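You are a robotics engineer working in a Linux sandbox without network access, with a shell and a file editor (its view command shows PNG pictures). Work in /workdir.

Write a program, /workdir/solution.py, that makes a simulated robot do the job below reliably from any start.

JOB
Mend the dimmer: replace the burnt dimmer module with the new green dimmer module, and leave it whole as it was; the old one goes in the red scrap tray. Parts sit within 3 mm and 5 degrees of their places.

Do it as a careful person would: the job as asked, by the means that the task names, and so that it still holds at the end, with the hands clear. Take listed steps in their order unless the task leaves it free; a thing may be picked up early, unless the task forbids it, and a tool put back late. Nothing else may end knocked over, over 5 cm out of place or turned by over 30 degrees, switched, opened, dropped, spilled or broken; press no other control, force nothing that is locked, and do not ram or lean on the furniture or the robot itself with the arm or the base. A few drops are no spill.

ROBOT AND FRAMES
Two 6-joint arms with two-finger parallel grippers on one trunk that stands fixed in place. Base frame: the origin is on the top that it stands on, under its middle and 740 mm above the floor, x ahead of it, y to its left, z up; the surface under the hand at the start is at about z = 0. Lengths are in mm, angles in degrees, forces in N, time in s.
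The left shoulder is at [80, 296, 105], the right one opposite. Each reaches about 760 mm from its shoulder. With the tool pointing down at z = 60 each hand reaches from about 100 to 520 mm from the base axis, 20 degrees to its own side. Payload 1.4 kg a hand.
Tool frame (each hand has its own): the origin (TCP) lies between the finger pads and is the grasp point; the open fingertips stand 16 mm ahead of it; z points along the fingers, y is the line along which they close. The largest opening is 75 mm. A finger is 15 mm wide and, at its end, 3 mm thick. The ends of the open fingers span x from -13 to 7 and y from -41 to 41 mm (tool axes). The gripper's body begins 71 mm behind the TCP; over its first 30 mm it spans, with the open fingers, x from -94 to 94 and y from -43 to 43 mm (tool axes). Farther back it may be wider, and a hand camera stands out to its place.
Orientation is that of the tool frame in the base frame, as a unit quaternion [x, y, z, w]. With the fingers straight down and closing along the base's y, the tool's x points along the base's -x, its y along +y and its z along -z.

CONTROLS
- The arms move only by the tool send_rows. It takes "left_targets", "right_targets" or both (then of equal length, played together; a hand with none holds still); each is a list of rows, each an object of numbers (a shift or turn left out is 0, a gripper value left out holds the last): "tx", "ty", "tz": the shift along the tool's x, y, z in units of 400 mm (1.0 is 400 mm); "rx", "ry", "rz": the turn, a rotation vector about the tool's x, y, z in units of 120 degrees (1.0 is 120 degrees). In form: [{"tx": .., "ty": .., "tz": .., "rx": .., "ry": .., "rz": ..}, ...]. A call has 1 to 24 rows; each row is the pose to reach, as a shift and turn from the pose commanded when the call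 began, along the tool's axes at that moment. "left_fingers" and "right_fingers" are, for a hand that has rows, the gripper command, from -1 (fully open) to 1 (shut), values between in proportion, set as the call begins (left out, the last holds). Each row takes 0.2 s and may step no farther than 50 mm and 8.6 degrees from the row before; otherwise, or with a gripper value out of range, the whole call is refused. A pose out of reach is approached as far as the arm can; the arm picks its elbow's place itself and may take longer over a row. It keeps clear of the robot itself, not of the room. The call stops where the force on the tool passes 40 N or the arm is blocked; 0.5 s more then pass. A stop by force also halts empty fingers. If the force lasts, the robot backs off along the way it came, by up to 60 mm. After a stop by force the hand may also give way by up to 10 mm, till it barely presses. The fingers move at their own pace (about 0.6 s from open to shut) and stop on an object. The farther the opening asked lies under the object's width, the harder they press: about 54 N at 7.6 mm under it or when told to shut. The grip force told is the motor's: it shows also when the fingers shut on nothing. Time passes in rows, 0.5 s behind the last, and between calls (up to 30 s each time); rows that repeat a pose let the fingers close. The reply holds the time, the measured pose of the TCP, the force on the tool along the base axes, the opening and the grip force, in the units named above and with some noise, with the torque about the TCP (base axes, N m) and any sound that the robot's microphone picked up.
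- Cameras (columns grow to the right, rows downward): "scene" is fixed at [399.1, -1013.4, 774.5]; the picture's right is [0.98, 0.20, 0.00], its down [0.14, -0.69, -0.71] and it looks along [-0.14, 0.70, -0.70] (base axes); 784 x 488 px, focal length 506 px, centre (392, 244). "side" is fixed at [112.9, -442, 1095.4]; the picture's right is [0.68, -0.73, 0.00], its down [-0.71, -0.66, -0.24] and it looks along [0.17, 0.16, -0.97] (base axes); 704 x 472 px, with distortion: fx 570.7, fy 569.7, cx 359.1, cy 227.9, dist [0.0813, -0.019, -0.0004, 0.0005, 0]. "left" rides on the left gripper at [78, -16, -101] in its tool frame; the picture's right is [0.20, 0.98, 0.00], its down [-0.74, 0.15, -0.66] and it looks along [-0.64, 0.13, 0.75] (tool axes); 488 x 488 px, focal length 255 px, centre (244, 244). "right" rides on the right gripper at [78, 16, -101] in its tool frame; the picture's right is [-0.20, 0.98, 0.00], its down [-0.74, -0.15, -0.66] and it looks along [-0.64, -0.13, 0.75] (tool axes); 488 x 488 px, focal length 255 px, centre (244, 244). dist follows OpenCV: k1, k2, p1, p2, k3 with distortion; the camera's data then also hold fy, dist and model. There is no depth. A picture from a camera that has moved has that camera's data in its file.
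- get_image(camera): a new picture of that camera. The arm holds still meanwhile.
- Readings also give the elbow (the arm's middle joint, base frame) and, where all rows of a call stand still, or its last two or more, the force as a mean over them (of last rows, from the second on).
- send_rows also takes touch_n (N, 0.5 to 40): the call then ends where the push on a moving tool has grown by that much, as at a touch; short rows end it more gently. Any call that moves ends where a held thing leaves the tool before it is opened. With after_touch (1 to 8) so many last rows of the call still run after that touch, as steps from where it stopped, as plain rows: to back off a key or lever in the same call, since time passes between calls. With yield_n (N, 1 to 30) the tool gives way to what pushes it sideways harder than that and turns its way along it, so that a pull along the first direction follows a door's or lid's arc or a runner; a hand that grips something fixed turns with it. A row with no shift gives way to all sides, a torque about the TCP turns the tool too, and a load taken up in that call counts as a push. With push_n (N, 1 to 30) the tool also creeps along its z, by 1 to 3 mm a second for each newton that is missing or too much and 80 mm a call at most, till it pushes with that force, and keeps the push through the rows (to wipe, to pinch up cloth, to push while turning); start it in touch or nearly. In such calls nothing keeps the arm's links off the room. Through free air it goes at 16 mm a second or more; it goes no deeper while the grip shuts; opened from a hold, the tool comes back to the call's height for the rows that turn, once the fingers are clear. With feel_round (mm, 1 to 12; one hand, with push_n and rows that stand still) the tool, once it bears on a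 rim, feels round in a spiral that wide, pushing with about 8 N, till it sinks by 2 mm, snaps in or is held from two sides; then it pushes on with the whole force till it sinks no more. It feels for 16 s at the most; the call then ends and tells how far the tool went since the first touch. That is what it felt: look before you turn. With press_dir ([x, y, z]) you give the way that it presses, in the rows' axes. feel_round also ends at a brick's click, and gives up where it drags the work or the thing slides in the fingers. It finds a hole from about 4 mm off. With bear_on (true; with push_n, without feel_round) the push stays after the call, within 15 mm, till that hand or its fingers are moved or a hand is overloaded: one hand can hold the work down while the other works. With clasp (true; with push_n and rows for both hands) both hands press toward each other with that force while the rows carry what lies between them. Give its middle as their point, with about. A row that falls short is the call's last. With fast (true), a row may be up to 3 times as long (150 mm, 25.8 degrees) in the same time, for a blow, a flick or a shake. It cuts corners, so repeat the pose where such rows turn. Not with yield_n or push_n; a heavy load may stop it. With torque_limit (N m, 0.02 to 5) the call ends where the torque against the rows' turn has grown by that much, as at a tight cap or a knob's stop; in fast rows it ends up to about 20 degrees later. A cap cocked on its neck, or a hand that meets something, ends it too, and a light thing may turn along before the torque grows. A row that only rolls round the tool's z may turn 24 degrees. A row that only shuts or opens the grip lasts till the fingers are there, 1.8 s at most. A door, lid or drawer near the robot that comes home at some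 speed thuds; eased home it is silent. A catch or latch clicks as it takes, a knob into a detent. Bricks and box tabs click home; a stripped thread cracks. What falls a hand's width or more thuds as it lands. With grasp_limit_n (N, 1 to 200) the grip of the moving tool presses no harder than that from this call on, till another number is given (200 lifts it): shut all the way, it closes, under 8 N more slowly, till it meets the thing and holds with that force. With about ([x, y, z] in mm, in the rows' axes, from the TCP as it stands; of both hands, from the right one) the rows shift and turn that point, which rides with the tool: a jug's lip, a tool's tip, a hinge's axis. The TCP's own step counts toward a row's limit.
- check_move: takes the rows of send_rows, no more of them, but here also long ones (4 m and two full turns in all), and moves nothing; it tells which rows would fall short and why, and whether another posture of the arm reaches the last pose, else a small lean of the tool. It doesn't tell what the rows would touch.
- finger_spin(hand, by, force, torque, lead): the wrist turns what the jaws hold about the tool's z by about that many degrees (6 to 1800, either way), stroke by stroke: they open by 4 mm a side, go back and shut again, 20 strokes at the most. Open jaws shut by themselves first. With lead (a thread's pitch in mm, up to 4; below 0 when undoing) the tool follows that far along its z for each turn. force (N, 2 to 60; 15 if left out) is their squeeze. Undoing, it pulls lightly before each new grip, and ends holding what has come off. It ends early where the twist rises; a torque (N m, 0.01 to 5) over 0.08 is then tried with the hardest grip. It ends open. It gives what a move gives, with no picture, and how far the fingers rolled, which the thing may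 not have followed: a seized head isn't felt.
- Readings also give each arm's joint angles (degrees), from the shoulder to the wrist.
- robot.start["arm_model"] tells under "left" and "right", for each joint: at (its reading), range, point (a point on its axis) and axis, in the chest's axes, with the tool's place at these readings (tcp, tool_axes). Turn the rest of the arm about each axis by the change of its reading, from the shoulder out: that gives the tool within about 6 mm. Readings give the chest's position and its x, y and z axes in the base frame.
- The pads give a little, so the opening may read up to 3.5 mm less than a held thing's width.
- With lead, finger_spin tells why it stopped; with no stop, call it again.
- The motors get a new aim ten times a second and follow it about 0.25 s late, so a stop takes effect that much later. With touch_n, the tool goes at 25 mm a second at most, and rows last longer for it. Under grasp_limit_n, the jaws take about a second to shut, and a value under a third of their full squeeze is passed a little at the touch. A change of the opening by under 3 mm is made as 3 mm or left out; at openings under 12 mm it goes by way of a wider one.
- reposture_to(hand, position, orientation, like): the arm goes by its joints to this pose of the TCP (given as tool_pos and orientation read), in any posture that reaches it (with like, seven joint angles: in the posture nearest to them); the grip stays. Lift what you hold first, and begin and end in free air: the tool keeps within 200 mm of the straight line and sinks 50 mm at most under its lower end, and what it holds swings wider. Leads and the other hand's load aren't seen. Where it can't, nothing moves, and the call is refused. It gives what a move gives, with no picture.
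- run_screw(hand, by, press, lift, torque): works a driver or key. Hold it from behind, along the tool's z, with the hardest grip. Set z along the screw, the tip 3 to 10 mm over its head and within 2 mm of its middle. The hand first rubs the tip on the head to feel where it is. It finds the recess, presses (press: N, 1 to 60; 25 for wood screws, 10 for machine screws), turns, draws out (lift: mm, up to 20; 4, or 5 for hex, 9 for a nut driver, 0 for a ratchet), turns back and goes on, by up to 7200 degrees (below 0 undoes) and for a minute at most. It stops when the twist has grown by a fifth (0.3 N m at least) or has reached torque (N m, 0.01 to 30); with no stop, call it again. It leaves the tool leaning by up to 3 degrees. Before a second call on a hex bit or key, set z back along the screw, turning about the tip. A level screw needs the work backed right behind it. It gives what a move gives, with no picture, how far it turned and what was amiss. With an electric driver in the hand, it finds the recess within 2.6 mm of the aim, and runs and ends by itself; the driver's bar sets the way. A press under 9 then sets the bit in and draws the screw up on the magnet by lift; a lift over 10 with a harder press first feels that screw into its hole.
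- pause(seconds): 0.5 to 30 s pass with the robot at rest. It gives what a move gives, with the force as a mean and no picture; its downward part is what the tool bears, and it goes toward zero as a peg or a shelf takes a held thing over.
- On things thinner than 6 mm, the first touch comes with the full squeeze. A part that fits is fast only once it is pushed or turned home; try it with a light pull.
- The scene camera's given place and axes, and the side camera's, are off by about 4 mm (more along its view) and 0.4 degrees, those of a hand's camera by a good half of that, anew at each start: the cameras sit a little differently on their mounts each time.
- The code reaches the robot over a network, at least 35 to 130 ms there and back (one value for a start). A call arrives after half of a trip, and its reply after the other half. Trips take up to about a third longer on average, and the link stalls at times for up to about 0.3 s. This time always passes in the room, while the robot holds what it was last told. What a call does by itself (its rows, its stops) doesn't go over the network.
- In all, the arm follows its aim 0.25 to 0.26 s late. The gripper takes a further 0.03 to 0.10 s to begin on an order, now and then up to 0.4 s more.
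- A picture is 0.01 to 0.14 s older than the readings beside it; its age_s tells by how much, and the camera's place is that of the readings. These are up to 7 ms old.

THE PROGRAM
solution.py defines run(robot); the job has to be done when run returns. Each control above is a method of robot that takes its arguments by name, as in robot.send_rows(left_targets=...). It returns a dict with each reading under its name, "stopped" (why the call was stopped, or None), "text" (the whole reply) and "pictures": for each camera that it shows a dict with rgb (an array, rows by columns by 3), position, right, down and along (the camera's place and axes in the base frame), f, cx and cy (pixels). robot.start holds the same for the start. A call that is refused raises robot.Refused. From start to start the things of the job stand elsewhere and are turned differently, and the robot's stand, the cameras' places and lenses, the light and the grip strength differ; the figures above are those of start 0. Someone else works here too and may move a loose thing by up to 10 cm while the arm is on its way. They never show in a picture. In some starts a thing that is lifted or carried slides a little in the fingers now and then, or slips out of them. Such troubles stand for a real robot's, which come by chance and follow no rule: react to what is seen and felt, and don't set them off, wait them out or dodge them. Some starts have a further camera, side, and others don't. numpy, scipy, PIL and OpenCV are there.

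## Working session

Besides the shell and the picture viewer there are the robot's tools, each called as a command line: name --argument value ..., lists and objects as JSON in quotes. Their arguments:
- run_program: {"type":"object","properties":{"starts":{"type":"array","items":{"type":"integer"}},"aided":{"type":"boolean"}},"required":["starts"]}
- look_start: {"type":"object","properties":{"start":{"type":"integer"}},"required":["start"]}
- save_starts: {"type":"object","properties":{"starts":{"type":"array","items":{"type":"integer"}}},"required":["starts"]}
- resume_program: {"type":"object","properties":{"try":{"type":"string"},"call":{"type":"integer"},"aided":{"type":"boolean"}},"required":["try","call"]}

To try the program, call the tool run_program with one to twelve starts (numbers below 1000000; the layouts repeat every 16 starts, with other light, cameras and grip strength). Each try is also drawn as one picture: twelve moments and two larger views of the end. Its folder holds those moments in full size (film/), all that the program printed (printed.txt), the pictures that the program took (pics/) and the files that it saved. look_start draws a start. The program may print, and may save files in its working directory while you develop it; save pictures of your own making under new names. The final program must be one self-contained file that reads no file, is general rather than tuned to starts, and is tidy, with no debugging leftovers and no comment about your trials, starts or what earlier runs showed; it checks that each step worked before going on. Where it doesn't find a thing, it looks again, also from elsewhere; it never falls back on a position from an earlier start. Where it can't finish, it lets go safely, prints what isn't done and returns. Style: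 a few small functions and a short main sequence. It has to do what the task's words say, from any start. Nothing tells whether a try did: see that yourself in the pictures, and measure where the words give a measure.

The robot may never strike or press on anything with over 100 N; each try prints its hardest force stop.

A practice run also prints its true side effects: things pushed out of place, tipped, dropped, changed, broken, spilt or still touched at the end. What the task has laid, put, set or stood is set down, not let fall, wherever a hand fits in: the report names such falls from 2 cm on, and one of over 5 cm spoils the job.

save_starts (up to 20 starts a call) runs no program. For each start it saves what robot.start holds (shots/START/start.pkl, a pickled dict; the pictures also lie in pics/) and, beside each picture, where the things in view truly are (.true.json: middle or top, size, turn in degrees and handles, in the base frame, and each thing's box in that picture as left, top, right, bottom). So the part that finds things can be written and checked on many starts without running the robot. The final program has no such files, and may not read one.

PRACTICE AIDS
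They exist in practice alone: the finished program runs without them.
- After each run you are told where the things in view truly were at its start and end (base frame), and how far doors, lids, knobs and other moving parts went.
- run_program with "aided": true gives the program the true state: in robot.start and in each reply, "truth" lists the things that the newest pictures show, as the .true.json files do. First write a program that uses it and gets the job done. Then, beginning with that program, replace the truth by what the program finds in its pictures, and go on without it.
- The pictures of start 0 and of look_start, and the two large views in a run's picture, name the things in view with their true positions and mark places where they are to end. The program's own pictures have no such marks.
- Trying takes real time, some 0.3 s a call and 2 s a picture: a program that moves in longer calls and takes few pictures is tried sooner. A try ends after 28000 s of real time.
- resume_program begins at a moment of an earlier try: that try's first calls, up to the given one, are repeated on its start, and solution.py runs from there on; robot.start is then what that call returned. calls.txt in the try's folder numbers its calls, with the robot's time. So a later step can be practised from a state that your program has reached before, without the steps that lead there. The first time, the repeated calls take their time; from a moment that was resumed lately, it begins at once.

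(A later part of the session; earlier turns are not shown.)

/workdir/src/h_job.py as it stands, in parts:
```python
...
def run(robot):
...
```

```bash
cd /workdir && sed -n 940,1404p solution.py
```

```text
MODULE_WAY = np.array([tipped(NEW, x, y, RIM + z, rise, rise) for x, y, z, rise in (
    (-3, -3, 4, 6), (-3, -3, -3, 6), (2, 1.5, -3, 6), (5, 3.5, -4, 3), (7, 5, -5, 0), (7, 5, -10, 0))])
COVER_WAY = np.array([tipped(COVER, by, by, RIM + z, 3 * rise, 2 * rise) for by, z, rise in (
    (1.5, 1, 1), (1.5, -5, 1), (-3, -5, 1), (-4, -7, 0))])


class Job(Bench):
    def __init__(self, robot):
        super().__init__(robot)
        self.dimmer, self.tray = Thing('dimmer', WHOLE, EAR + 21), Thing('scrap tray', TRAY, 30)
        self.knob = Thing('knob', KNOB, 19, KNOB_SEAT, WHOLE)
        self.cover = Thing('cover', COVER, 21, EAR, COVERED)
        self.old = Thing('burnt module', OLD, 28, FLOOR, BASE.under(Shape(OLD.size, DARK, BOARD), FLOOR))
        self.new = Thing('new module', NEW, 27, FLOOR, BASE.under(NEW, FLOOR))
        self.stack([self.old, self.cover, self.knob])
        self.home = self.worker = self.ear = None
        self.whim = 0    # chance in the choice of grasps and places, which grows as a step keeps failing

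    def stack(self, parts):
        self.parts, self.dimmer.shape = parts, parts[-1].fitted if parts else BASE

    def loosened(self):
        """The top part, which from now on is taken to lie loose."""
        self.things.append(self.parts[-1])
        self.stack(self.parts[:-1])
        return self.things[-1]

    def astray(self, place):
        return norm(untwist(inv(place) @ level(self.dimmer.pose)))

    def carrier(self, thing):
        return next((arm for arm in self.arms if arm.load is thing), None)

    def support(self, thing):
        """What has to be seen in order to grasp a thing, and the thing's pose on that."""
        return (self.dimmer, shift(z=thing.seat)) if thing in self.parts else (thing, np.eye(4))

    def grasps(self, thing, arms):
        """Each way to hold a thing: arm, tool pose on the thing, and a toll for leaning.

        A pull would tip the base, so the knob is taken across it and the cover near the held ear."""
        middle, care = shift(z=thing.grip), .33 if thing in (self.old, self.dimmer) else 1
        if thing is self.knob:
            middle = middle @ turn('z', 90 if thing in self.parts else 2 * self.whim * self.rng.normal())
        if thing is self.cover and thing in self.parts:
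            middle = middle @ shift(8 * np.sign(self.ear[0, 3]))
        return [(arm, middle @ grasp, care * toll) for arm in arms for grasp, toll in GRASPS]

    def serves(self, arm, thing, tools, beside):
        """The room at each of these goals; the new module needs more, as it is tipped into its pocket."""
        return self.room(arm, tools, [thing] + beside) - 15 * (thing is self.new)

    def choose(self, thing, goals, beside, detour=25):
        """The best arm and grasp; detour is the toll for one that serves at none of the goals."""
        seen, on = self.support(thing)
        arms = [self.holder.other] if self.holder else self.arms
        options = []
        for arm, grasp, toll in self.grasps(thing, arms):
            tool = level(seen.pose) @ on @ grasp
            if slack(arm.ik(tool)) > 2 and self.clearance(arm, arm.ik(tool), self.around(seen)) > -22:
                here = self.room(arm, tool[None], self.around(seen))[0]
                there = self.serves(arm, thing, goals @ grasp, beside).max()
                worth = 3 * min(here, 15) + (min(there, 15) if there > 0 else max(there - 15, -detour)) - toll + 3 * (arm is self.worker)
                options.append((worth + self.whim * self.rng.random(), arm, grasp))
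        if not options:
            raise Lost(seen)
        return max(options, key=lambda option: option[0])[1:]

    def inspect(self, thing):
        """A picture of a thing, by the hand that is over it or else by the one that reaches it best."""
        arm = self.worker
        if arm and norm((arm.pose - thing.pose)[:2, 3]) < 70 and not self.whim:
            tool = inv(level(thing.pose)) @ arm.pose
        else:
            arm, grasp = self.choose(thing, level(thing.pose)[None], [])
            tool = HOVER @ grasp
        self.use(arm)
        self.locate(arm, thing, tool)
        return arm.picture

    def station(self):
        """A place for the dimmer, an arm and a hold, such that the other arm can pull off knob and cover."""
        here, (free, space) = level(self.dimmer.pose), self.free_places(self.dimmer)
        places, options = np.r_[here[None], free[space > 30]], []
        either = lambda merits: np.minimum(merits[:2].max(0), merits[2:].max(0))
        for worker, holder in (self.arms, self.arms[::-1]):
            room = np.array([self.room(worker, places @ tool, [self.dimmer]) for tool in PULLS])
            at = np.r_[np.zeros(len(HOLDS), int), self.rng.choice(np.r_[0, np.flatnonzero(either(room) > 0)], 120000)]
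            hold = HOLDS[np.arange(len(at)) % len(HOLDS)]
            q = holder.ik(places[at] @ hold)
            q, at, hold = (each[slack(q) > 10] for each in (q, at, hold))
            aims, lag = holder.pressing(q, 26, TIP)
            merit = np.min([3 * slack(aims) - 5, LAG + 15 - lag, 3 * slack(holder.ik(places[at] @ HOVER @ hold))], 0)
            q, at, hold, aims, merit = (each[merit > 0][:3000] for each in (q, at, hold, aims, merit))
            if len(q):
                centres, radii = holder.balls(q, 0)
                gaps = [gap(worker.balls(worker.ik(np.array([places[at] @ tool, places[at] @ HOVER @ tool])), 65),
                            (centres, radii + 22 * (radii > 34))).min(0) for tool in PULLS]
                merit = np.min([merit, either(np.minimum(room[:, at], gaps)), self.clearance(holder, q, [self.dimmer], 0),
                                gap(holder.balls(aims, 0), (POSTS[:, :3], POSTS[:, 3])) - 35], 0).clip(max=22)
                worth = merit + 6 * (at == 0) - .01 * norm(places[at, :2, 3] - here[:2, 3], axis=1)
                worth += self.whim * (places[at] @ hold)[:, :2, :3].reshape(-1, 6) @ self.rng.normal(size=6) / 5
                worth[merit <= -self.whim / 6] = -np.inf
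                best = (worth - .02 * abs(heading(inv(here) @ places[at]))).argmax()
                if np.isfinite(worth[best]):
                    options.append((worth[best], places[at[best]], holder, hold[best]))
        if not options:
            raise Trouble('no place where both hands can work on the dimmer')
        return max(options, key=lambda option: option[0])[1:]

    def hold(self):
        """Press the base down by an ear, after moving the dimmer to where that can be done."""
        if self.holder and self.holder.force[2] > 12:
            return
        self.let_go()
        if self.home is None:
            self.inspect(self.dimmer)
            self.home = level(self.dimmer.pose)
        place, arm, hold = self.station()
        if self.carrier(self.dimmer) or self.astray(place) > 1:
            self.move(self.dimmer, place)
        self.use(arm)
        self.travel(arm, level(self.dimmer.pose) @ HOVER @ hold)
        arm.grip(0)
        self.locate(arm, self.dimmer, HOVER @ hold)
        self.descend(arm, self.dimmer, shift(z=-2) @ hold)
        for force in (6, 18, 25, 26):
            arm.press(force)
        found, share = best_fit(self.look(arm), self.dimmer.shape, arm.pose @ inv(hold))
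        self.holder, self.ear = arm, inv(found) @ arm.pose
        if share < .75 or norm((self.ear - hold)[:3, 3]) > 7:
            raise Trouble("the holding hand is not on the base's ear")

    def let_go(self):
        arm = self.holder
        if arm:
            if gap(arm.balls(arm.ik(shift(z=25) @ arm.pose), 0), arm.other.balls(arm.other.q, 75)) < 10:
                with suppress(Trouble):
                    self.rest(arm.other)
            self.holder, arm.skew = None, np.eye(4)
            arm.relax()
            arm.glide(shift(z=25) @ arm.pose)
            self.back_off(arm)

    def descend(self, arm, thing, tool):
        """Come down to this tool pose on a thing, with a last look from just above."""
        if self.holder:
            self.holder.skew = thing.pose @ self.ear @ inv(self.holder.pose)
        self.line_up(arm, thing, shift(z=24) @ tool, 3)
        arm.glide(thing.pose @ shift(z=9) @ tool)
        if (arm.pose - thing.pose @ tool)[2, 3] > 16:
            raise Lost(thing, far=False)
        arm.glide(thing.pose @ tool)

    def take(self, thing, goals, beside, detour=25):
        """Grasp a thing and lift it, pulling it off if it sits on the dimmer."""
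        arm, grasp = self.choose(thing, goals, beside, detour)
        seen, on = self.support(thing)
        self.worker = arm
        self.use(arm)
        arm.grip(min(75, 2 * thing.shape.size[1] + 24))
        self.locate(arm, seen, HOVER @ on @ grasp)
        self.descend(arm, seen, on @ grasp)
        arm.grip(0)
        start, thing.pose, arm.heard = arm.pose, seen.pose @ on, ''
        if not arm.grips(2 * thing.shape.size[1]):
            raise Lost(self.loosened() if self.parts == [thing] else seen, far=False)
        if thing in self.parts:
            if thing not in (self.old, self.new):
                self.pull(arm, thing)
            self.stack(self.parts[:-1])
        else:
            self.bare = self.without(thing)
            self.things.remove(thing)
        arm.load, arm.held = thing, inv(start) @ thing.pose
        arm.held[1, 3] = 0
        lifts = [each.shape.size[2] + 15 - thing.pose[2, 3] for each in self.around(thing)]
        lift = max(35, arm.pose[2, 3] - start[2, 3], *lifts)
        arm.glide(shift(z=lift) @ start)
        self.look(arm)
        sunk = thing.pose[2, 3] + lift - apply(arm.pose @ arm.held, thing.shape.corners)[:, 2].min()
        if sunk > 8:
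            arm.glide(shift(z=sunk) @ arm.pose)
        return arm

    def pull(self, arm, thing):
        start = arm.pose
        for height in range(8, 90, 8):
            try:
                arm.run([arm.ik(shift(z=height) @ start)], 4)
            except Trouble:
                if 'pop' not in arm.heard:
                    raise
            if 'pop' in arm.heard:
                return
            if arm.force[2] < -32 or arm.pose[2, 3] > start[2, 3] + 28:
                break
        arm.run([arm.ik(start)], 4)
        raise Trouble(f'the {thing.name} did not come off')

    def release(self, arm, fitted=False):
        """Let go of the load, which is fitted to the dimmer or else lies loose, and rise."""
        thing = arm.load
        arm.relax()
        thing.pose = arm.pose @ arm.held
        arm.grip(min(75, arm.width + 18))
        arm.load, arm.held = None, np.eye(4)
        (self.parts if fitted else self.things).append(thing)
        self.stack(self.parts)
        arm.glide(shift(z=20) @ arm.pose, HOVER @ arm.pose, pace=12)

    def set_down(self, arm, place, lift=35):
        """Carry the load over this place, lower it until it stands, and let go."""
        tool = place @ inv(arm.held)
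        self.travel(arm, shift(z=lift) @ tool)
        arm.glide(shift(z=10) @ tool)
        if (arm.pose - tool)[2, 3] > 20 and arm.force[2] > 5:
            self.bare &= norm(CELLS - place[:3, 3], axis=-1) > 40
            raise Trouble(f'something lies under the {arm.load.name}')
        for _ in range(8):
            height = arm.pose[2, 3]
            arm.run([arm.ik(shift(z=-6) @ arm.fk(arm.goal))], 3)
            if height - arm.pose[2, 3] < 3 < arm.force[2]:
                break
        self.release(arm)

    def parking(self, arm, goals, beside):
        """A place near by for the load, and how well an arm could take it on from there to one of the goals."""
        thing, grasp = arm.load, inv(arm.held)
        thing.pose = level(arm.pose @ arm.held)
        places, space = self.free_places(thing)
        merit = np.minimum(self.room(arm, places @ grasp, [thing]), space - 15)
        places, merit = places[merit > 0], merit[merit > 0]
        if not len(places):
            raise Trouble(f'no place for the {thing.name}')
        arm.load, holder, self.holder = None, self.holder, None
        onward = np.max([np.minimum(self.room(then, places @ tool, [thing]), room) - toll / 2 if room > -20 else 0 * merit - 200
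                         for then, tool, toll in self.grasps(thing, self.arms)
                         for room in [self.serves(then, thing, goals @ tool, beside).max()]], 0)
        arm.load, self.holder = thing, holder
        merit = 1.5 * merit.clip(max=30) + onward.clip(max=25) + onward.clip(max=0)
        merit -= .05 * norm(places[:, :2, 3] - thing.pose[:2, 3], axis=1) + .03 * abs(heading(inv(thing.pose) @ places))
        return places[merit.argmax()], onward[merit.argmax()]

    def park(self, arm, goals, beside):
        """Set the load down for later; the holding hand gives way if it blocks all good places."""
        self.use(arm)
        place, onward = self.parking(arm, goals, beside)
        if self.holder and onward < 0:
            self.let_go()
            return self.park(arm, goals, beside)
        self.set_down(arm, place)

    def bring(self, thing, goals, beside):
        """Get a thing into a hand that reaches one of the goals, by way of the bench if that helps."""
        for detour, gain in ((25, 15), (150, 15), (150, 60)):
            arm = self.carrier(thing) or self.take(thing, goals, beside, detour)
            self.let_go()
            self.use(arm)
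            room = self.serves(arm, thing, goals @ inv(arm.held), beside)
            place, onward = self.parking(arm, goals, beside) if room.max() < 0 else (None, 0)
            if room.max() > max(onward - gain, -20):
                return arm, (room.clip(max=25) - np.linspace(0, 5, len(goals))).argmax()
            self.set_down(arm, place)
        raise Trouble(f'no arm can bring the {thing.name} to its place')

    def move(self, thing, place):
        arm, _ = self.bring(thing, place[None], [])
        self.set_down(arm, place)

    def take_off(self, part):
        """Pull a part off the dimmer and lay it aside; one that has slipped is found and picked up again."""
        if part in self.parts:
            self.hold()
        seat = (level(self.dimmer.pose) @ shift(z=part.seat))[None]
        self.park(self.carrier(part) or self.take(part, seat, [self.dimmer]), seat, [self.dimmer])

    def scrap(self):
        """Take the burnt module out, set it down in the tray, and check that something shows in there."""
        self.let_go()
        if self.old not in self.things or self.tray not in self.around(self.old):
            arm, best = self.bring(self.old, level(self.tray.pose) @ TRAY_SPOTS, [self.tray])
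            self.locate(arm, self.tray, TRAY_SPOTS[best] @ inv(arm.held) @ shift(z=-85))
            self.set_down(arm, self.tray.pose @ TRAY_SPOTS[best], 45)
        picture = self.inspect(self.tray)
        inside = picture.classes(self.tray.pose, np.mgrid[-54:55:4, -40:41:4, 29:30].reshape(3, -1).T)
        if np.mean(~np.isin(inside, (0, RED))) < .03:
            raise Lost(self.old)
        self.things.remove(self.old)

    def insert(self, arm, way, tolerance, entered):
        """Line the load up at the first pose of the way, follow the rest, and try again, deeper, until it has entered."""
        bias = np.zeros(2)
        for deeper in (0, 3, 6) * 3:
            self.line_up(arm, self.dimmer, shift(*bias) @ way[0], tolerance)
            arm.glide(*self.dimmer.pose @ shift(*bias, -deeper) @ way[1:] @ inv(arm.held), pace=3)
            reached = self.offset(arm, self.dimmer)
            if reached[2, 3] < entered:
                return
            bias = (bias - .4 * reached[:2, 3]).clip(-1.5, 1.5)
            arm.relax()
        raise Trouble(f'the {arm.load.name} does not go in')

    def snap(self, arm):
        for force in (5, 11, 16, 21, 25, 29, 32):
            arm.press(force)
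            if 'snap' in arm.heard:
                return
        raise Trouble(f'the {arm.load.name} did not snap home')

    def put_on(self, part):
        """Fit a part to the dimmer and check that it sits in its place."""
        if part not in self.parts:
            seats = shift(z=part.seat) @ turn('z', [0, 180] if part is self.new else [0])
            arm, best = self.bring(part, level(self.dimmer.pose) @ seats, [self.dimmer])
            above = shift(z=self.dimmer.shape.size[2] + 20 - part.seat) @ seats[best]
            self.locate(arm, self.dimmer, above @ inv(arm.held), VIEWS[1:] if part is self.cover else VIEWS)
            self.travel(arm, self.dimmer.pose @ above @ inv(arm.held))
            if part is self.new:
                facing = turn('z', 180 * (arm.held[0, 0] > 0))
                self.insert(arm, seats[best] @ shift(z=-FLOOR) @ facing @ MODULE_WAY @ facing, 1.5, FLOOR + 3)
            elif part is self.cover:
                self.insert(arm, shift(z=(RIM + 13, RIM + 3)), .7, RIM + 6.5)
                arm.glide(*self.dimmer.pose @ COVER_WAY @ inv(arm.held), pace=3)
                self.snap(arm)
            else:
                self.insert(arm, shift(z=(SHAFT + 2.5, SHAFT - 6)), .6, SHAFT - 3)
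                self.snap(arm)
            self.release(arm, fitted=True)
        self.check(part)

    def check(self, part):
        picture = self.inspect(self.dimmer)
        seat = self.dimmer.pose @ shift(z=part.seat)
        found, share = best_fit(picture, part.shape, seat)
        miss = untwist(inv(seat) @ found)
        if share < .6 or miss[2] > 3 or abs(miss).max() > 4.5:
            if part is self.new:
                self.loosened()
            raise Trouble(f'the {part.name} does not sit in its place')

    def put_back(self):
        if self.carrier(self.dimmer) or self.astray(self.home) > 25:
            self.move(self.dimmer, self.home)
        self.check(self.knob)
        if self.astray(self.home) > 25:
            raise Trouble('the dimmer is not back in its place')

    def find(self, thing, far):
        """Look for a lost thing; a part may have fallen over near its last place, and is then stood up."""
        shape, share = BODY if thing in (self.old, self.new) else thing.shape, 0
        if thing.fitted and not any(arm.load for arm in self.arms):
            with suppress(Lost):
                arm, grasp = self.choose(thing, level(thing.pose)[None], [])
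                self.use(arm)
                views = self.views(arm, thing, shift(z=20) @ HOVER @ grasp, VIEWS)
                pictures = [self.single_out(picture, thing) for picture in islice(views, 3)]
                guesses = (askew if thing is self.cover else any_way_up)(pictures, shape, thing.pose)
                found, share = likeliest(pictures, shape, guesses)
        if share > .6:
            thing.pose = found
            if found[2, 2] < .97:
                self.stand_up(arm, thing, shape)
        elif far:
            self.sweep(thing)

    def stand_up(self, arm, thing, shape):
        """Grasp a part as it lies, by an axis that is about level, and set it down turned towards upright."""
        lying, yaw = thing.pose, 90 * (abs(thing.pose[2, 1]) > .6 and thing is not self.cover)
        middle = shift(*(lying @ shift(z=shape.size[2] / 2))[:3, 3]) @ turn('z', heading(lying @ turn('z', yaw + 90)) - 90)
        slope = np.degrees(np.arcsin(lying[2, 1])) * (thing is self.cover)
        tilt = np.degrees(np.arctan2(*(inv(middle @ turn('x', slope)) @ lying)[(0, 2), 2]))
        rolls, leans, ends = np.transpose(list(product(slope.clip((-32, -16, 0), (32, 16, 0)), range(-35, 36, 7), (0, 180))))
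        tools = middle @ turn('x', rolls) @ turn('y', leans) @ turn('z', ends) @ DOWN @ shift(z=-12)
        turns, room = np.clip(tilt, leans - 40, leans + 40), self.room(arm, tools, self.around(thing))
        best = (4 * room.clip(max=8) - abs(tilt - turns) - abs(slope - rolls) - .3 * abs(leans)).argmax()
        self.travel(arm, HOVER @ tools[best])
        again, share = best_fit(self.look(arm), shape, lying)
        moved = shift(*((again - lying) @ (0, 0, shape.size[2] / 2, 1))[:3])
        if share < .55:
            raise Lost(thing)
        arm.glide(*moved @ tools[best] @ shift(z=(-30, 0)))
        arm.grip(0)
        if not arm.grips(2 * shape.size[1 - bool(yaw)]):
            raise Lost(thing)
        upright = middle @ turn('x', rolls[best]) @ turn('y', turns[best]) @ turn('z', -yaw)
        upright = upright @ shift(z=apply(inv(upright) @ lying, np.r_[shape.rim, shape.marks][:, :3])[:, 2].min())
        self.things.remove(thing)
        arm.load, arm.held = thing, inv(tools[best]) @ upright
        arm.glide(shift(z=45) @ arm.pose)
        self.empty_hands()

    def recover(self):
        """After a mishap: note a load that has snapped home or been lost, ease off and lift the working hand."""
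        for arm in self.arms:
            if arm is self.holder:
                continue
            if arm.load in (self.cover, self.knob) and 'snap' in arm.heard:
                self.release(arm, fitted=True)
            if arm.load and not arm.grips(2 * arm.load.shape.size[1]):
                thing, arm.load.pose = arm.load, level(arm.pose @ arm.held)
                if self.dimmer in self.around(thing):
                    thing.pose = shift(z=min(self.dimmer.shape.size[2], thing.seat + 10)) @ thing.pose
                self.things.append(thing)
                arm.load, arm.held = None, np.eye(4)
            if arm.pose[2, 3] < 80:
                arm.relax()
                if not arm.load and arm.width > 10:
                    arm.grip(min(75, arm.width + 18))
                arm.glide(shift(z=95 - arm.pose[2, 3]) @ arm.pose)
            if not arm.load:
                arm.grip(75)
        self.let_go()

    def attempt(self, step, *things):
        """Whether the step worked within a few tries; an arm that keeps being blocked ends them early."""
        trouble, blocks = None, 0
        for count in range(12):
            self.whim = 15 * min(max(0, count - 1), 4)
            try:
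                if trouble:
                    self.recover()
                if count in (3, 6, 9):
                    self.empty_hands()
                if isinstance(trouble, Lost):
                    self.find(trouble.thing, trouble.far)
                step(*things)
                return True
            except (Trouble, ValueError, self.robot.Refused) as error:
                trouble, blocks = error, blocks + ('blocked' in str(error))
                print('trouble:', trouble)
                if blocks == 4:
                    break
        return False

    def empty_hands(self):
        self.let_go()
        for arm in self.arms:
            if arm.load:
                self.park(arm, level(arm.pose @ arm.held)[None], [])

    def finish(self):
        """Set down whatever is held and take both hands away."""
        self.empty_hands()
        for arm in self.arms:
            self.rest(arm)


def run(robot):
    job = Job(robot)
    steps = [('find the things', job.survey, [job.tray, job.dimmer, job.new]),
             ('take the knob off', job.take_off, job.knob),
             ('take the cover off', job.take_off, job.cover),
             ('put the burnt module in the tray', job.scrap),
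             ('fit the new module', job.put_on, job.new),
             ('fit the cover', job.put_on, job.cover),
             ('fit the knob', job.put_on, job.knob),
             ('put the dimmer back', job.put_back)]
    while steps and job.attempt(*steps[0][1:]):
        steps.pop(0)
    if steps:
        print('not done:', ', '.join(step[0] for step in steps))
        job.attempt(job.recover)
    if not job.attempt(job.finish):
        print('not done: take the hands away')
```

```bash
cd /workdir && python3 - <<'E'
import cv2, numpy as np
def row(run,names):
    ims=[]
    for n in names:
        im=cv2.imread(f'runs/{run}/pics/{n}.png'); im=cv2.resize(im,(400,400)); cv2.putText(im,run[-3:]+' '+n,(5,22),0,.7,(0,255,255),2); ims.append(im)
    return np.hstack(ims)
a=row('089_start717',['130_left','132_left','138_left','140_left'])
b=row('089_start720',['016_right','018_right','293_right','304_right'])
cv2.imwrite('v/m.png',np.vstack([a,b]))
E
```

```text
(no output)
```

View /workdir/v/m.png

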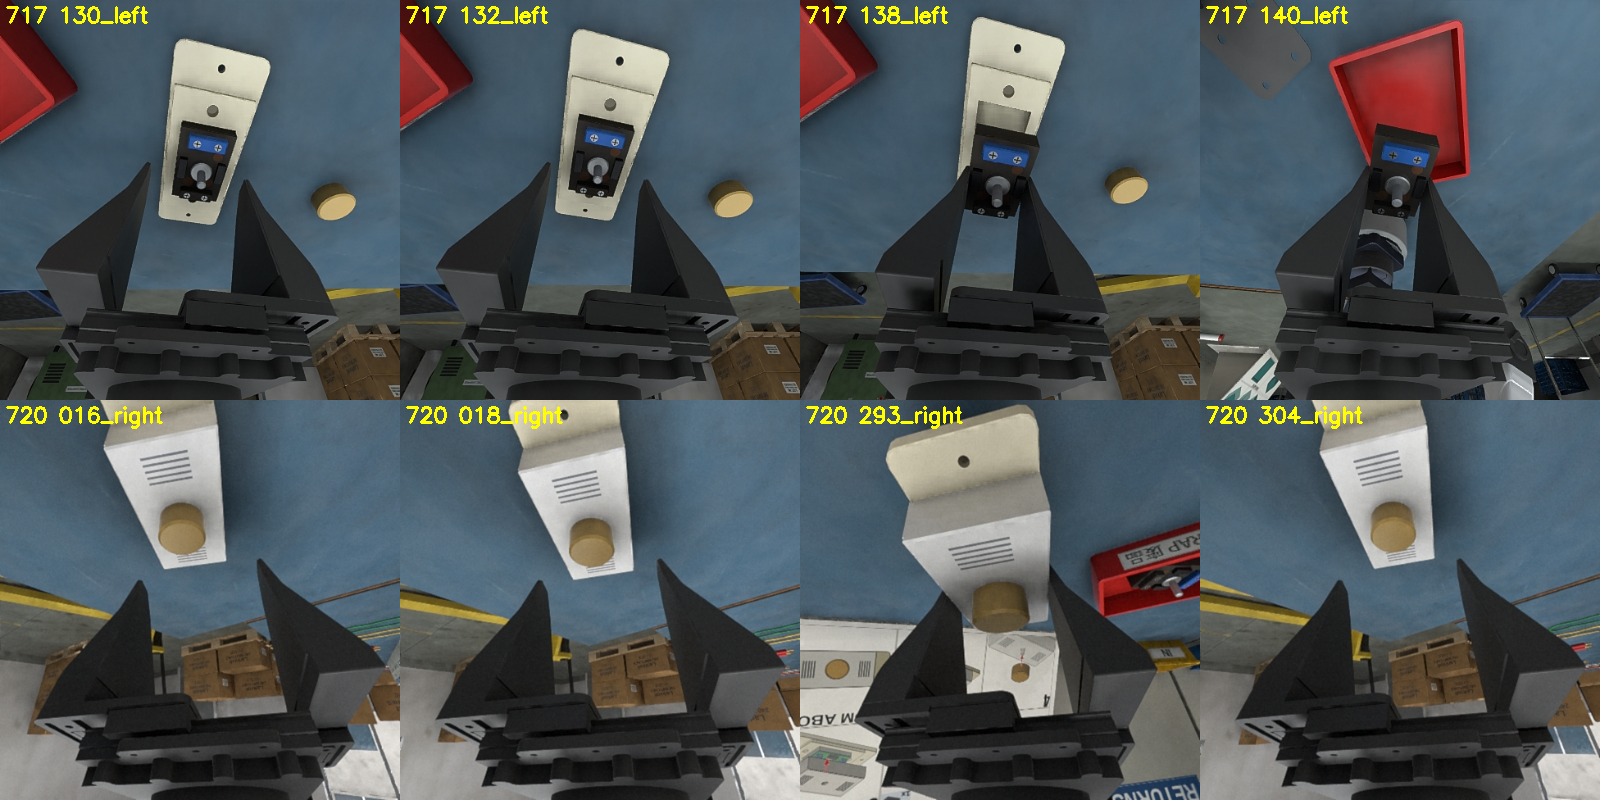

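```bash
cd /workdir && python3 - <<'E'
import cv2, numpy as np, glob
def row(run,names):
    ims=[]
    for n in names:
        im=cv2.imread(f'runs/{run}/pics/{n}.png'); im=cv2.resize(im,(400,400)); cv2.putText(im,run[-3:]+' '+n,(5,22),0,.7,(0,255,255),2); ims.append(im)
    return np.hstack(ims)
a=row('089_start717',['151_left','245_left','262_left','278_left'])
names=[n.split('/')[-1][:-4] for n in sorted(glob.glob('runs/089_start716/pics/*_right.png'))]
print(names)
b=row('089_start716',[n for n in names if 135<int(n[:3])<175][:8:2])
cv2.imwrite('v/m.png',np.vstack([a,b]))
E
```

```text
['000_right', '006_right', '016_right', '043_right', '046_right', '055_right', '068_right', '071_right', '079_right', '126_right', '128_right', '134_right', '137_right', '141_right', '143_right', '149_right', '152_right', '154_right', '160_right', '162_right', '166_right', '168_right', '170_right', '172_right', '183_right', '187_right', '189_right', '194_right', '197_right', '200_right', '202_right', '204_right', '207_right', '209_right', '218_right', '221_right']
```

View /workdir/v/m.png

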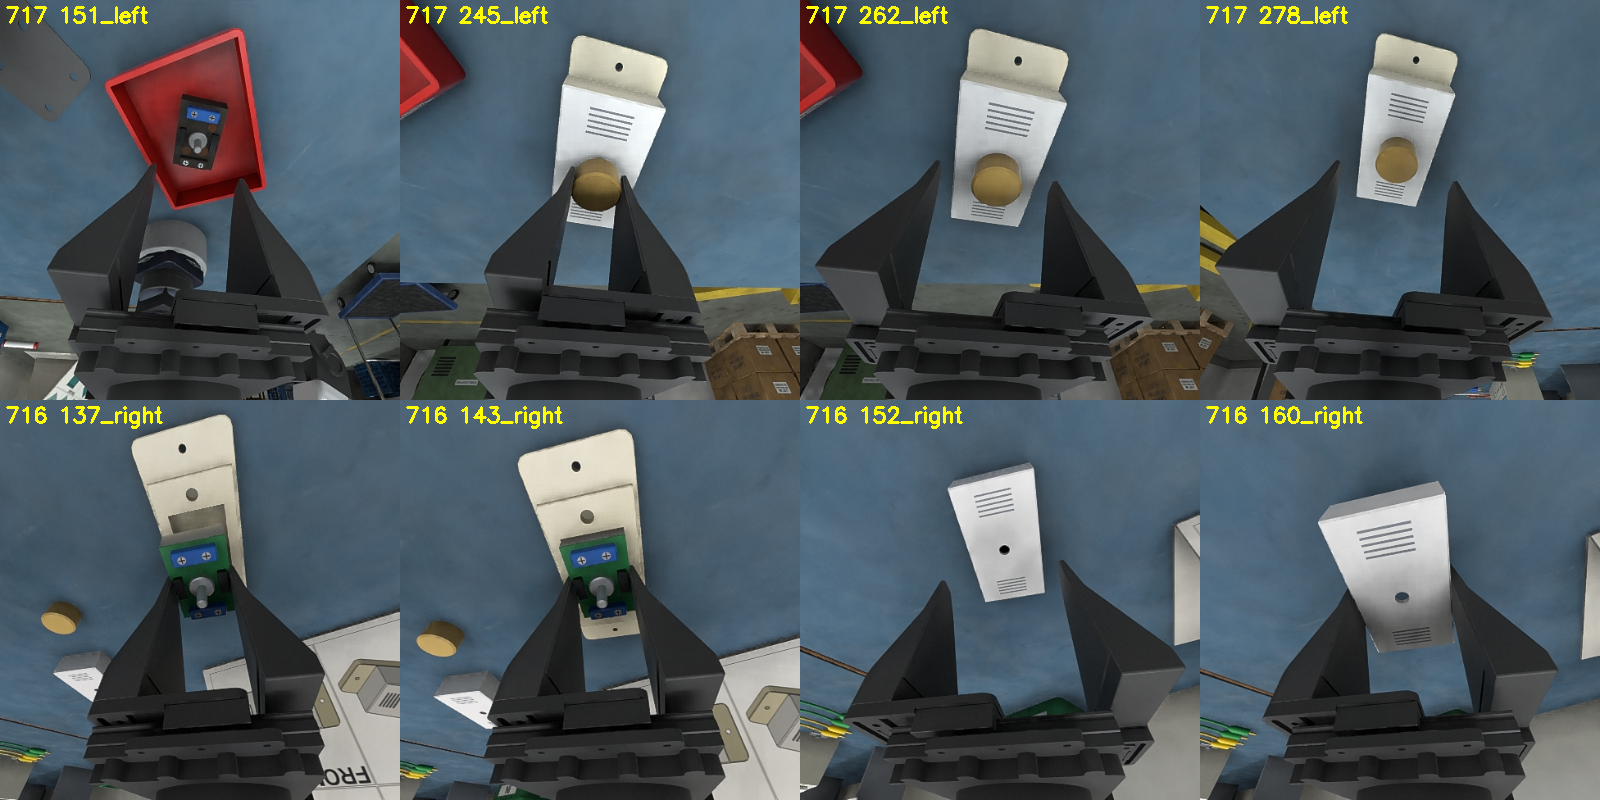

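run_program --starts '[728,729,730,731,732,733,734,735,736,737,738,739]'

```text
start 728: the program ran to its end; ended at 421 s after 226 calls; force stops 0; side effects: none; picture: runs/090_start728/film.png
truly, at the start (base frame, mm): dimmer base middle [337.0, -217.0, 6.0], turned -112.0 degrees; green dimmer module middle [398.0, -437.0, 20.0], turned 120.0 degrees; dimmer cover middle [337.0, -217.0, 21.0], turned -112.0 degrees; dimmer knob middle [337.0, -217.0, 43.0], turned -112.0 degrees; red scrap tray top [183.0, 23.0, 4.0], turned -32.0 degrees; masking tape middle [359.0, 274.0, 13.0], turned 39.0 degrees; bench bin middle [246.0, 416.0, 30.0], turned -47.0 degrees; leaflet middle [567.0, -46.0, 133.0], turned -48.0 degrees; scrap tray middle [183.0, 23.0, 15.0], turned -32.0 degrees
truly, at the end (base frame, mm): dimmer base middle [333.0, -219.0, 6.0], turned -112.0 degrees; green dimmer module middle [333.0, -219.0, 24.0], turned -112.0 degrees; dimmer cover middle [333.0, -219.0, 21.0], turned -112.0 degrees; dimmer knob middle [333.0, -219.0, 43.0], turned -112.0 degrees; burnt dimmer module middle [186.0, 22.0, 24.0], turned 148.0 degrees; red scrap tray top [183.0, 23.0, 4.0], turned -32.0 degrees; masking tape middle [359.0, 274.0, 13.0], turned 39.0 degrees; bench bin middle [246.0, 416.0, 30.0], turned -47.0 degrees; scrap tray middle [183.0, 23.0, 15.0], turned -32.0 degrees; leaflet middle [567.0, -46.0, 133.0], turned -48.0 degrees

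start 729: the program ran to its end; ended at 403 s after 204 calls; force stops 0; side effects: none; picture: runs/090_start729/film.png
truly, at the start (base frame, mm): dimmer base middle [207.0, -42.0, 6.0], turned -50.0 degrees; green dimmer module middle [289.0, -404.0, 20.0], turned -138.0 degrees; dimmer cover middle [207.0, -42.0, 21.0], turned -50.0 degrees; dimmer knob middle [207.0, -42.0, 43.0], turned -50.0 degrees; red scrap tray top [211.0, 200.0, 4.0], turned -125.0 degrees; scrap tray middle [211.0, 200.0, 15.0], turned -125.0 degrees; leaflet middle [495.0, -50.0, 133.0], turned -90.0 degrees; masking tape middle [648.0, 290.0, 13.0], turned -6.0 degrees; bench bin middle [668.0, 470.0, 30.0], turned -92.0 degrees; bench bin middle [668.0, -530.0, 30.0], turned -88.0 degrees
truly, at the end (base frame, mm): dimmer base middle [200.0, -37.0, 6.0], turned -49.0 degrees; green dimmer module middle [200.0, -37.0, 24.0], turned 131.0 degrees; dimmer cover middle [200.0, -37.0, 21.0], turned -49.0 degrees; dimmer knob middle [200.0, -37.0, 43.0], turned -48.0 degrees; red scrap tray top [211.0, 200.0, 4.0], turned -125.0 degrees; scrap tray middle [211.0, 200.0, 15.0], turned -125.0 degrees
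trouble: the cover has moved

start 730: the program ran to its end; ended at 517 s after 270 calls; force stops 1, the hardest at 40 N; side effects: none; picture: runs/090_start730/film.png
truly, at the start (base frame, mm): dimmer base middle [400.0, -76.0, 6.0], turned -96.0 degrees; green dimmer module middle [235.0, -141.0, 20.0], turned -156.0 degrees; dimmer cover middle [400.0, -76.0, 21.0], turned -96.0 degrees; dimmer knob middle [400.0, -76.0, 43.0], turned -96.0 degrees; red scrap tray top [265.0, 319.0, 4.0], turned -66.0 degrees; scrap tray middle [265.0, 319.0, 15.0], turned -66.0 degrees; leaflet middle [579.0, -84.0, 133.0], turned -91.0 degrees; masking tape middle [698.0, 290.0, 13.0], turned -6.0 degrees; bench bin middle [718.0, 470.0, 30.0], turned -92.0 degrees; bench bin middle [718.0, -530.0, 30.0], turned -88.0 degrees
truly, at the end (base frame, mm): dimmer base middle [395.0, -78.0, 6.0], turned -96.0 degrees; green dimmer module middle [395.0, -78.0, 24.0], turned -96.0 degrees; dimmer cover middle [395.0, -78.0, 21.0], turned -96.0 degrees; dimmer knob middle [395.0, -78.0, 43.0], turned -95.0 degrees; burnt dimmer module middle [282.0, 317.0, 24.0], turned 110.0 degrees; red scrap tray top [265.0, 319.0, 4.0], turned -66.0 degrees; scrap tray middle [265.0, 319.0, 15.0], turned -66.0 degrees
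trouble: the left arm was stopped: stopped in row 6 (left hand): the held thing left the tool; the commanded pose is now the measured one

start 731: the program ran to its end; ended at 546 s after 265 calls; force stops 0; side effects: none; picture: runs/090_start731/film.png
truly, at the start (base frame, mm): dimmer base middle [372.0, -249.0, 6.0], turned -109.0 degrees; green dimmer module middle [484.0, -344.0, 20.0], turned 158.0 degrees; dimmer cover middle [372.0, -249.0, 21.0], turned -109.0 degrees; dimmer knob middle [372.0, -249.0, 43.0], turned -109.0 degrees; red scrap tray top [278.0, -85.0, 4.0], turned 33.0 degrees; masking tape middle [288.0, 416.0, 13.0], turned 39.0 degrees; scrap tray middle [278.0, -85.0, 15.0], turned 33.0 degrees; bench bin middle [175.0, 557.0, 30.0], turned -47.0 degrees; leaflet middle [506.0, 69.0, 133.0], turned -43.0 degrees
truly, at the end (base frame, mm): dimmer base middle [384.0, -241.0, 6.0], turned -109.0 degrees; green dimmer module middle [384.0, -241.0, 24.0], turned 71.0 degrees; dimmer cover middle [384.0, -241.0, 21.0], turned -109.0 degrees; dimmer knob middle [384.0, -241.0, 43.0], turned -109.0 degrees; burnt dimmer module middle [280.0, -85.0, 24.0], turned -58.0 degrees; red scrap tray top [278.0, -85.0, 4.0], turned 33.0 degrees; bench bin middle [175.0, 557.0, 30.0], turned -47.0 degrees; masking tape middle [288.0, 416.0, 13.0], turned 39.0 degrees
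trouble: the knob is not clearly seen in the fingers

start 732: the program ran to its end; ended at 589 s after 302 calls; force stops 0; side effects: none; picture: runs/090_start732/film.png
truly, at the start (base frame, mm): dimmer base middle [313.0, -82.0, 6.0], turned -32.0 degrees; green dimmer module middle [258.0, -452.0, 20.0], turned -61.0 degrees; dimmer cover middle [313.0, -82.0, 21.0], turned -32.0 degrees; dimmer knob middle [313.0, -82.0, 43.0], turned -32.0 degrees; red scrap tray top [344.0, 306.0, 4.0], turned -51.0 degrees; scrap tray middle [344.0, 306.0, 15.0], turned -51.0 degrees; masking tape middle [698.0, 290.0, 13.0], turned -6.0 degrees; leaflet middle [591.0, -30.0, 133.0], turned -104.0 degrees; bench bin middle [718.0, 470.0, 30.0], turned -92.0 degrees; bench bin middle [718.0, -530.0, 30.0], turned -88.0 degrees
truly, at the end (base frame, mm): dimmer base middle [316.0, -79.0, 6.0], turned -32.0 degrees; green dimmer module middle [316.0, -79.0, 24.0], turned -32.0 degrees; dimmer cover middle [316.0, -79.0, 21.0], turned -31.0 degrees; dimmer knob middle [316.0, -79.0, 43.0], turned -31.0 degrees; burnt dimmer module middle [349.0, 298.0, 24.0], turned -50.0 degrees; red scrap tray top [344.0, 306.0, 4.0], turned -51.0 degrees; scrap tray middle [344.0, 306.0, 15.0], turned -51.0 degrees
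trouble: the right arm was stopped: stopped in row 5 (right hand): the held thing left the tool; the commanded pose is now the measured one
trouble: the cover did not snap home
trouble: the cover did not snap home
trouble: the cover did not snap home

start 733: the program ran to its end; ended at 474 s after 259 calls; force stops 0; side effects: none; picture: runs/090_start733/film.png
truly, at the start (base frame, mm): dimmer base middle [365.0, 284.0, 6.0], turned 24.0 degrees; green dimmer module middle [435.0, 413.0, 20.0], turned -78.0 degrees; dimmer cover middle [365.0, 284.0, 21.0], turned 24.0 degrees; dimmer knob middle [365.0, 284.0, 43.0], turned 24.0 degrees; red scrap tray top [134.0, 113.0, 4.0], turned 71.0 degrees; scrap tray middle [134.0, 113.0, 15.0], turned 71.0 degrees; leaflet middle [66.0, 574.0, 133.0], turned 42.0 degrees
truly, at the end (base frame, mm): dimmer base middle [362.0, 287.0, 6.0], turned 21.0 degrees; green dimmer module middle [362.0, 287.0, 24.0], turned -159.0 degrees; dimmer cover middle [362.0, 287.0, 21.0], turned 22.0 degrees; dimmer knob middle [362.0, 287.0, 43.0], turned 22.0 degrees; burnt dimmer module middle [138.0, 115.0, 24.0], turned -79.0 degrees; red scrap tray top [134.0, 113.0, 4.0], turned 71.0 degrees; leaflet middle [66.0, 574.0, 133.0], turned 42.0 degrees
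trouble: the left arm was stopped: stopped in row 5 (left hand): the held thing left the tool; the commanded pose is now the measured one

start 734: the program ran to its end; ended at 416 s after 223 calls; force stops 0; side effects: none; picture: runs/090_start734/film.png
truly, at the start (base frame, mm): dimmer base middle [220.0, 228.0, 6.0], turned -112.0 degrees; green dimmer module middle [408.0, 60.0, 20.0], turned 39.0 degrees; dimmer cover middle [220.0, 228.0, 21.0], turned -112.0 degrees; dimmer knob middle [220.0, 228.0, 43.0], turned -112.0 degrees; red scrap tray top [258.0, 492.0, 4.0], turned -80.0 degrees; leaflet middle [629.0, 170.0, 133.0], turned -78.0 degrees; scrap tray middle [258.0, 492.0, 15.0], turned -80.0 degrees; bench bin middle [718.0, -330.0, 30.0], turned -88.0 degrees; masking tape middle [698.0, 490.0, 13.0], turned -6.0 degrees
truly, at the end (base frame, mm): dimmer base middle [219.0, 222.0, 6.0], turned -112.0 degrees; green dimmer module middle [219.0, 222.0, 24.0], turned -112.0 degrees; dimmer cover middle [219.0, 222.0, 21.0], turned -112.0 degrees; dimmer knob middle [219.0, 222.0, 43.0], turned -113.0 degrees; burnt dimmer module middle [255.0, 491.0, 24.0], turned 100.0 degrees; red scrap tray top [258.0, 492.0, 4.0], turned -80.0 degrees; scrap tray middle [258.0, 492.0, 15.0], turned -80.0 degrees

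start 735: the program ran to its end; ended at 513 s after 262 calls; force stops 0; side effects: none; picture: runs/090_start735/film.png
truly, at the start (base frame, mm): dimmer base middle [396.0, -173.0, 6.0], turned 14.0 degrees; green dimmer module middle [292.0, -252.0, 20.0], turned 173.0 degrees; dimmer cover middle [396.0, -173.0, 21.0], turned 14.0 degrees; dimmer knob middle [396.0, -173.0, 43.0], turned 14.0 degrees; red scrap tray top [200.0, 18.0, 4.0], turned -83.0 degrees; masking tape middle [359.0, 345.0, 13.0], turned 39.0 degrees; bench bin middle [246.0, 486.0, 30.0], turned -47.0 degrees; scrap tray middle [200.0, 18.0, 15.0], turned -83.0 degrees; leaflet middle [576.0, 16.0, 133.0], turned -57.0 degrees
truly, at the end (base frame, mm): dimmer base middle [398.0, -171.0, 6.0], turned 14.0 degrees; green dimmer module middle [398.0, -171.0, 24.0], turned 14.0 degrees; dimmer cover middle [398.0, -171.0, 21.0], turned 14.0 degrees; dimmer knob middle [398.0, -171.0, 43.0], turned 14.0 degrees; burnt dimmer module middle [203.0, 20.0, 24.0], turned -83.0 degrees; red scrap tray top [200.0, 18.0, 4.0], turned -83.0 degrees; bench bin middle [246.0, 486.0, 30.0], turned -47.0 degrees; masking tape middle [359.0, 345.0, 13.0], turned 39.0 degrees

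start 736: the program ran to its end; ended at 500 s after 267 calls; force stops 0; side effects: none; picture: runs/090_start736/film.png
truly, at the start (base frame, mm): dimmer base middle [454.0, -552.0, 6.0], turned -72.0 degrees; green dimmer module middle [275.0, -348.0, 20.0], turned -43.0 degrees; dimmer cover middle [454.0, -552.0, 21.0], turned -72.0 degrees; dimmer knob middle [454.0, -552.0, 43.0], turned -72.0 degrees; red scrap tray top [175.0, -8.0, 4.0], turned -15.0 degrees; masking tape middle [359.0, 274.0, 13.0], turned 39.0 degrees; bench bin middle [246.0, 416.0, 30.0], turned -47.0 degrees; scrap tray middle [175.0, -8.0, 15.0], turned -15.0 degrees; leaflet middle [530.0, -25.0, 133.0], turned -60.0 degrees; bench bin middle [69.0, 593.0, 30.0], turned -43.0 degrees
truly, at the end (base frame, mm): dimmer base middle [449.0, -547.0, 6.0], turned -72.0 degrees; green dimmer module middle [449.0, -547.0, 24.0], turned 107.0 degrees; dimmer cover middle [449.0, -547.0, 21.0], turned -73.0 degrees; dimmer knob middle [449.0, -547.0, 43.0], turned -71.0 degrees; burnt dimmer module middle [178.0, -4.0, 24.0], turned 166.0 degrees; red scrap tray top [175.0, -8.0, 4.0], turned -15.0 degrees; bench bin middle [246.0, 416.0, 30.0], turned -47.0 degrees; bench bin middle [69.0, 593.0, 30.0], turned -43.0 degrees; masking tape middle [359.0, 274.0, 13.0], turned 39.0 degrees

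start 737: the program ran to its end; ended at 496 s after 256 calls; force stops 0; side effects: none; picture: runs/090_start737/film.png
truly, at the start (base frame, mm): dimmer base middle [224.0, 183.0, 6.0], turned -127.0 degrees; green dimmer module middle [222.0, -40.0, 20.0], turned -120.0 degrees; dimmer cover middle [224.0, 183.0, 21.0], turned -127.0 degrees; dimmer knob middle [224.0, 183.0, 43.0], turned -127.0 degrees; red scrap tray top [123.0, 561.0, 4.0], turned -80.0 degrees; leaflet middle [496.0, 109.0, 133.0], turned -98.0 degrees; bench bin middle [668.0, -280.0, 30.0], turned -88.0 degrees; masking tape middle [648.0, 540.0, 13.0], turned -6.0 degrees; scrap tray middle [123.0, 561.0, 15.0], turned -80.0 degrees
truly, at the end (base frame, mm): dimmer base middle [224.0, 186.0, 6.0], turned -127.0 degrees; green dimmer module middle [224.0, 186.0, 24.0], turned -127.0 degrees; dimmer cover middle [224.0, 186.0, 21.0], turned -127.0 degrees; dimmer knob middle [224.0, 186.0, 43.0], turned -128.0 degrees; burnt dimmer module middle [122.0, 561.0, 24.0], turned 100.0 degrees; red scrap tray top [123.0, 561.0, 4.0], turned -80.0 degrees; scrap tray middle [123.0, 561.0, 15.0], turned -80.0 degrees
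trouble: the left arm was stopped: stopped in row 4 (left hand): the held thing left the tool; the commanded pose is now the measured one

start 738: the program ran to its end; ended at 410 s after 225 calls; force stops 0; side effects: none; picture: runs/090_start738/film.png
truly, at the start (base frame, mm): dimmer base middle [284.0, 252.0, 6.0], turned -55.0 degrees; green dimmer module middle [100.0, 54.0, 20.0], turned 103.0 degrees; dimmer cover middle [284.0, 252.0, 21.0], turned -55.0 degrees; dimmer knob middle [284.0, 252.0, 43.0], turned -55.0 degrees; red scrap tray top [503.0, 394.0, 4.0], turned -135.0 degrees; scrap tray middle [503.0, 394.0, 15.0], turned -135.0 degrees; leaflet middle [551.0, -27.0, 133.0], turned -150.0 degrees; bench bin middle [274.0, -458.0, 30.0], turned -133.0 degrees
truly, at the end (base frame, mm): dimmer base middle [287.0, 247.0, 6.0], turned -55.0 degrees; green dimmer module middle [287.0, 247.0, 24.0], turned 126.0 degrees; dimmer cover middle [287.0, 247.0, 21.0], turned -54.0 degrees; dimmer knob middle [287.0, 247.0, 43.0], turned -54.0 degrees; burnt dimmer module middle [493.0, 384.0, 24.0], turned -106.0 degrees; red scrap tray top [503.0, 394.0, 4.0], turned -135.0 degrees; bench bin middle [274.0, -458.0, 30.0], turned -133.0 degrees; scrap tray middle [503.0, 394.0, 15.0], turned -135.0 degrees; leaflet middle [551.0, -27.0, 133.0], turned -150.0 degrees

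start 739: the program ran to its end; ended at 543 s after 289 calls; force stops 0; side effects: none; picture: runs/090_start739/film.png
truly, at the start (base frame, mm): dimmer base middle [238.0, -284.0, 6.0], turned -100.0 degrees; green dimmer module middle [374.0, -162.0, 20.0], turned -115.0 degrees; dimmer cover middle [238.0, -284.0, 21.0], turned -100.0 degrees; dimmer knob middle [238.0, -284.0, 43.0], turned -100.0 degrees; red scrap tray top [153.0, 42.0, 4.0], turned -13.0 degrees; masking tape middle [359.0, 345.0, 13.0], turned 39.0 degrees; leaflet middle [570.0, -40.0, 133.0], turned -41.0 degrees; bench bin middle [246.0, 486.0, 30.0], turned -47.0 degrees; scrap tray middle [153.0, 42.0, 15.0], turned -13.0 degrees
truly, at the end (base frame, mm): dimmer base middle [240.0, -279.0, 6.0], turned -102.0 degrees; green dimmer module middle [240.0, -279.0, 24.0], turned 78.0 degrees; dimmer cover middle [240.0, -279.0, 21.0], turned -102.0 degrees; dimmer knob middle [240.0, -279.0, 43.0], turned -114.0 degrees; burnt dimmer module middle [154.0, 41.0, 24.0], turned -13.0 degrees; red scrap tray top [153.0, 42.0, 4.0], turned -13.0 degrees; masking tape middle [359.0, 345.0, 13.0], turned 39.0 degrees; bench bin middle [246.0, 486.0, 30.0], turned -47.0 degrees; scrap tray middle [153.0, 42.0, 15.0], turned -13.0 degrees
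trouble: the right arm was stopped: stopped in row 16 (right hand): the held thing left the tool; the commanded pose is now the measured one
trouble: the cover has moved
```

```bash
cd /workdir && cp solution.py old/solution_089.py && awk 'length>130{print FILENAME": "FNR": "length}' solution.py; grep -n -E "open\(|pickle|truth|imwrite|\.save|TODO|print\(" solution.py; head -20 solution.py; python3 -m pyflakes solution.py 2>&1 | head
```

```text
solution.py: 345: 131
solution.py: 821: 131
solution.py: 924: 136
solution.py: 1002: 137
1370:                print('trouble:', trouble)
1401:        print('not done:', ', '.join(step[0] for step in steps))
1404:        print('not done: take the hands away')
"""Mend the dimmer: knob and cover off, burnt module to the tray, new module in, cover and knob on."""
import re
from contextlib import suppress
from itertools import islice, product

import cv2
import numpy as np
from numpy.linalg import inv, norm
from scipy.spatial.transform import Rotation


class Trouble(Exception):
    """A step did not work."""


class Lost(Trouble):
    def __init__(self, thing, far=True):
        super().__init__(f"the {thing.name} {'is not to be seen' if far else 'does not lie as expected'}")
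        self.thing, self.far = thing, far
python3.13: No module named pyflakes
```

```bash
cd /workdir && python3 - <<'E'
import cv2, numpy as np, glob
def redness(p):
    im=cv2.imread(p).astype(int); return ((im[...,2]>2*im[...,1])&(im[...,2]>90)).mean()
def tile(p):
    im=cv2.resize(cv2.imread(p),(400,400)); cv2.putText(im,p.split('/')[1][-3:]+' '+p.split('/')[-1][:-4],(5,22),0,.7,(0,255,255),2); return im
hand=lambda r:[p for p in sorted(glob.glob(f'runs/{r}/pics/*.png')) if p.endswith(('left.png','right.png'))]
h=hand('090_start729'); red=[p for p in h if redness(p)>.04]; print([p[-14:] for p in red])
cv2.imwrite('v/m.png',np.hstack([tile(p) for p in (red[-1],h[-1],hand('090_start732')[-1],hand('090_start739')[-1])]))
E
```

```text
['s/113_left.png', 's/124_left.png']
```

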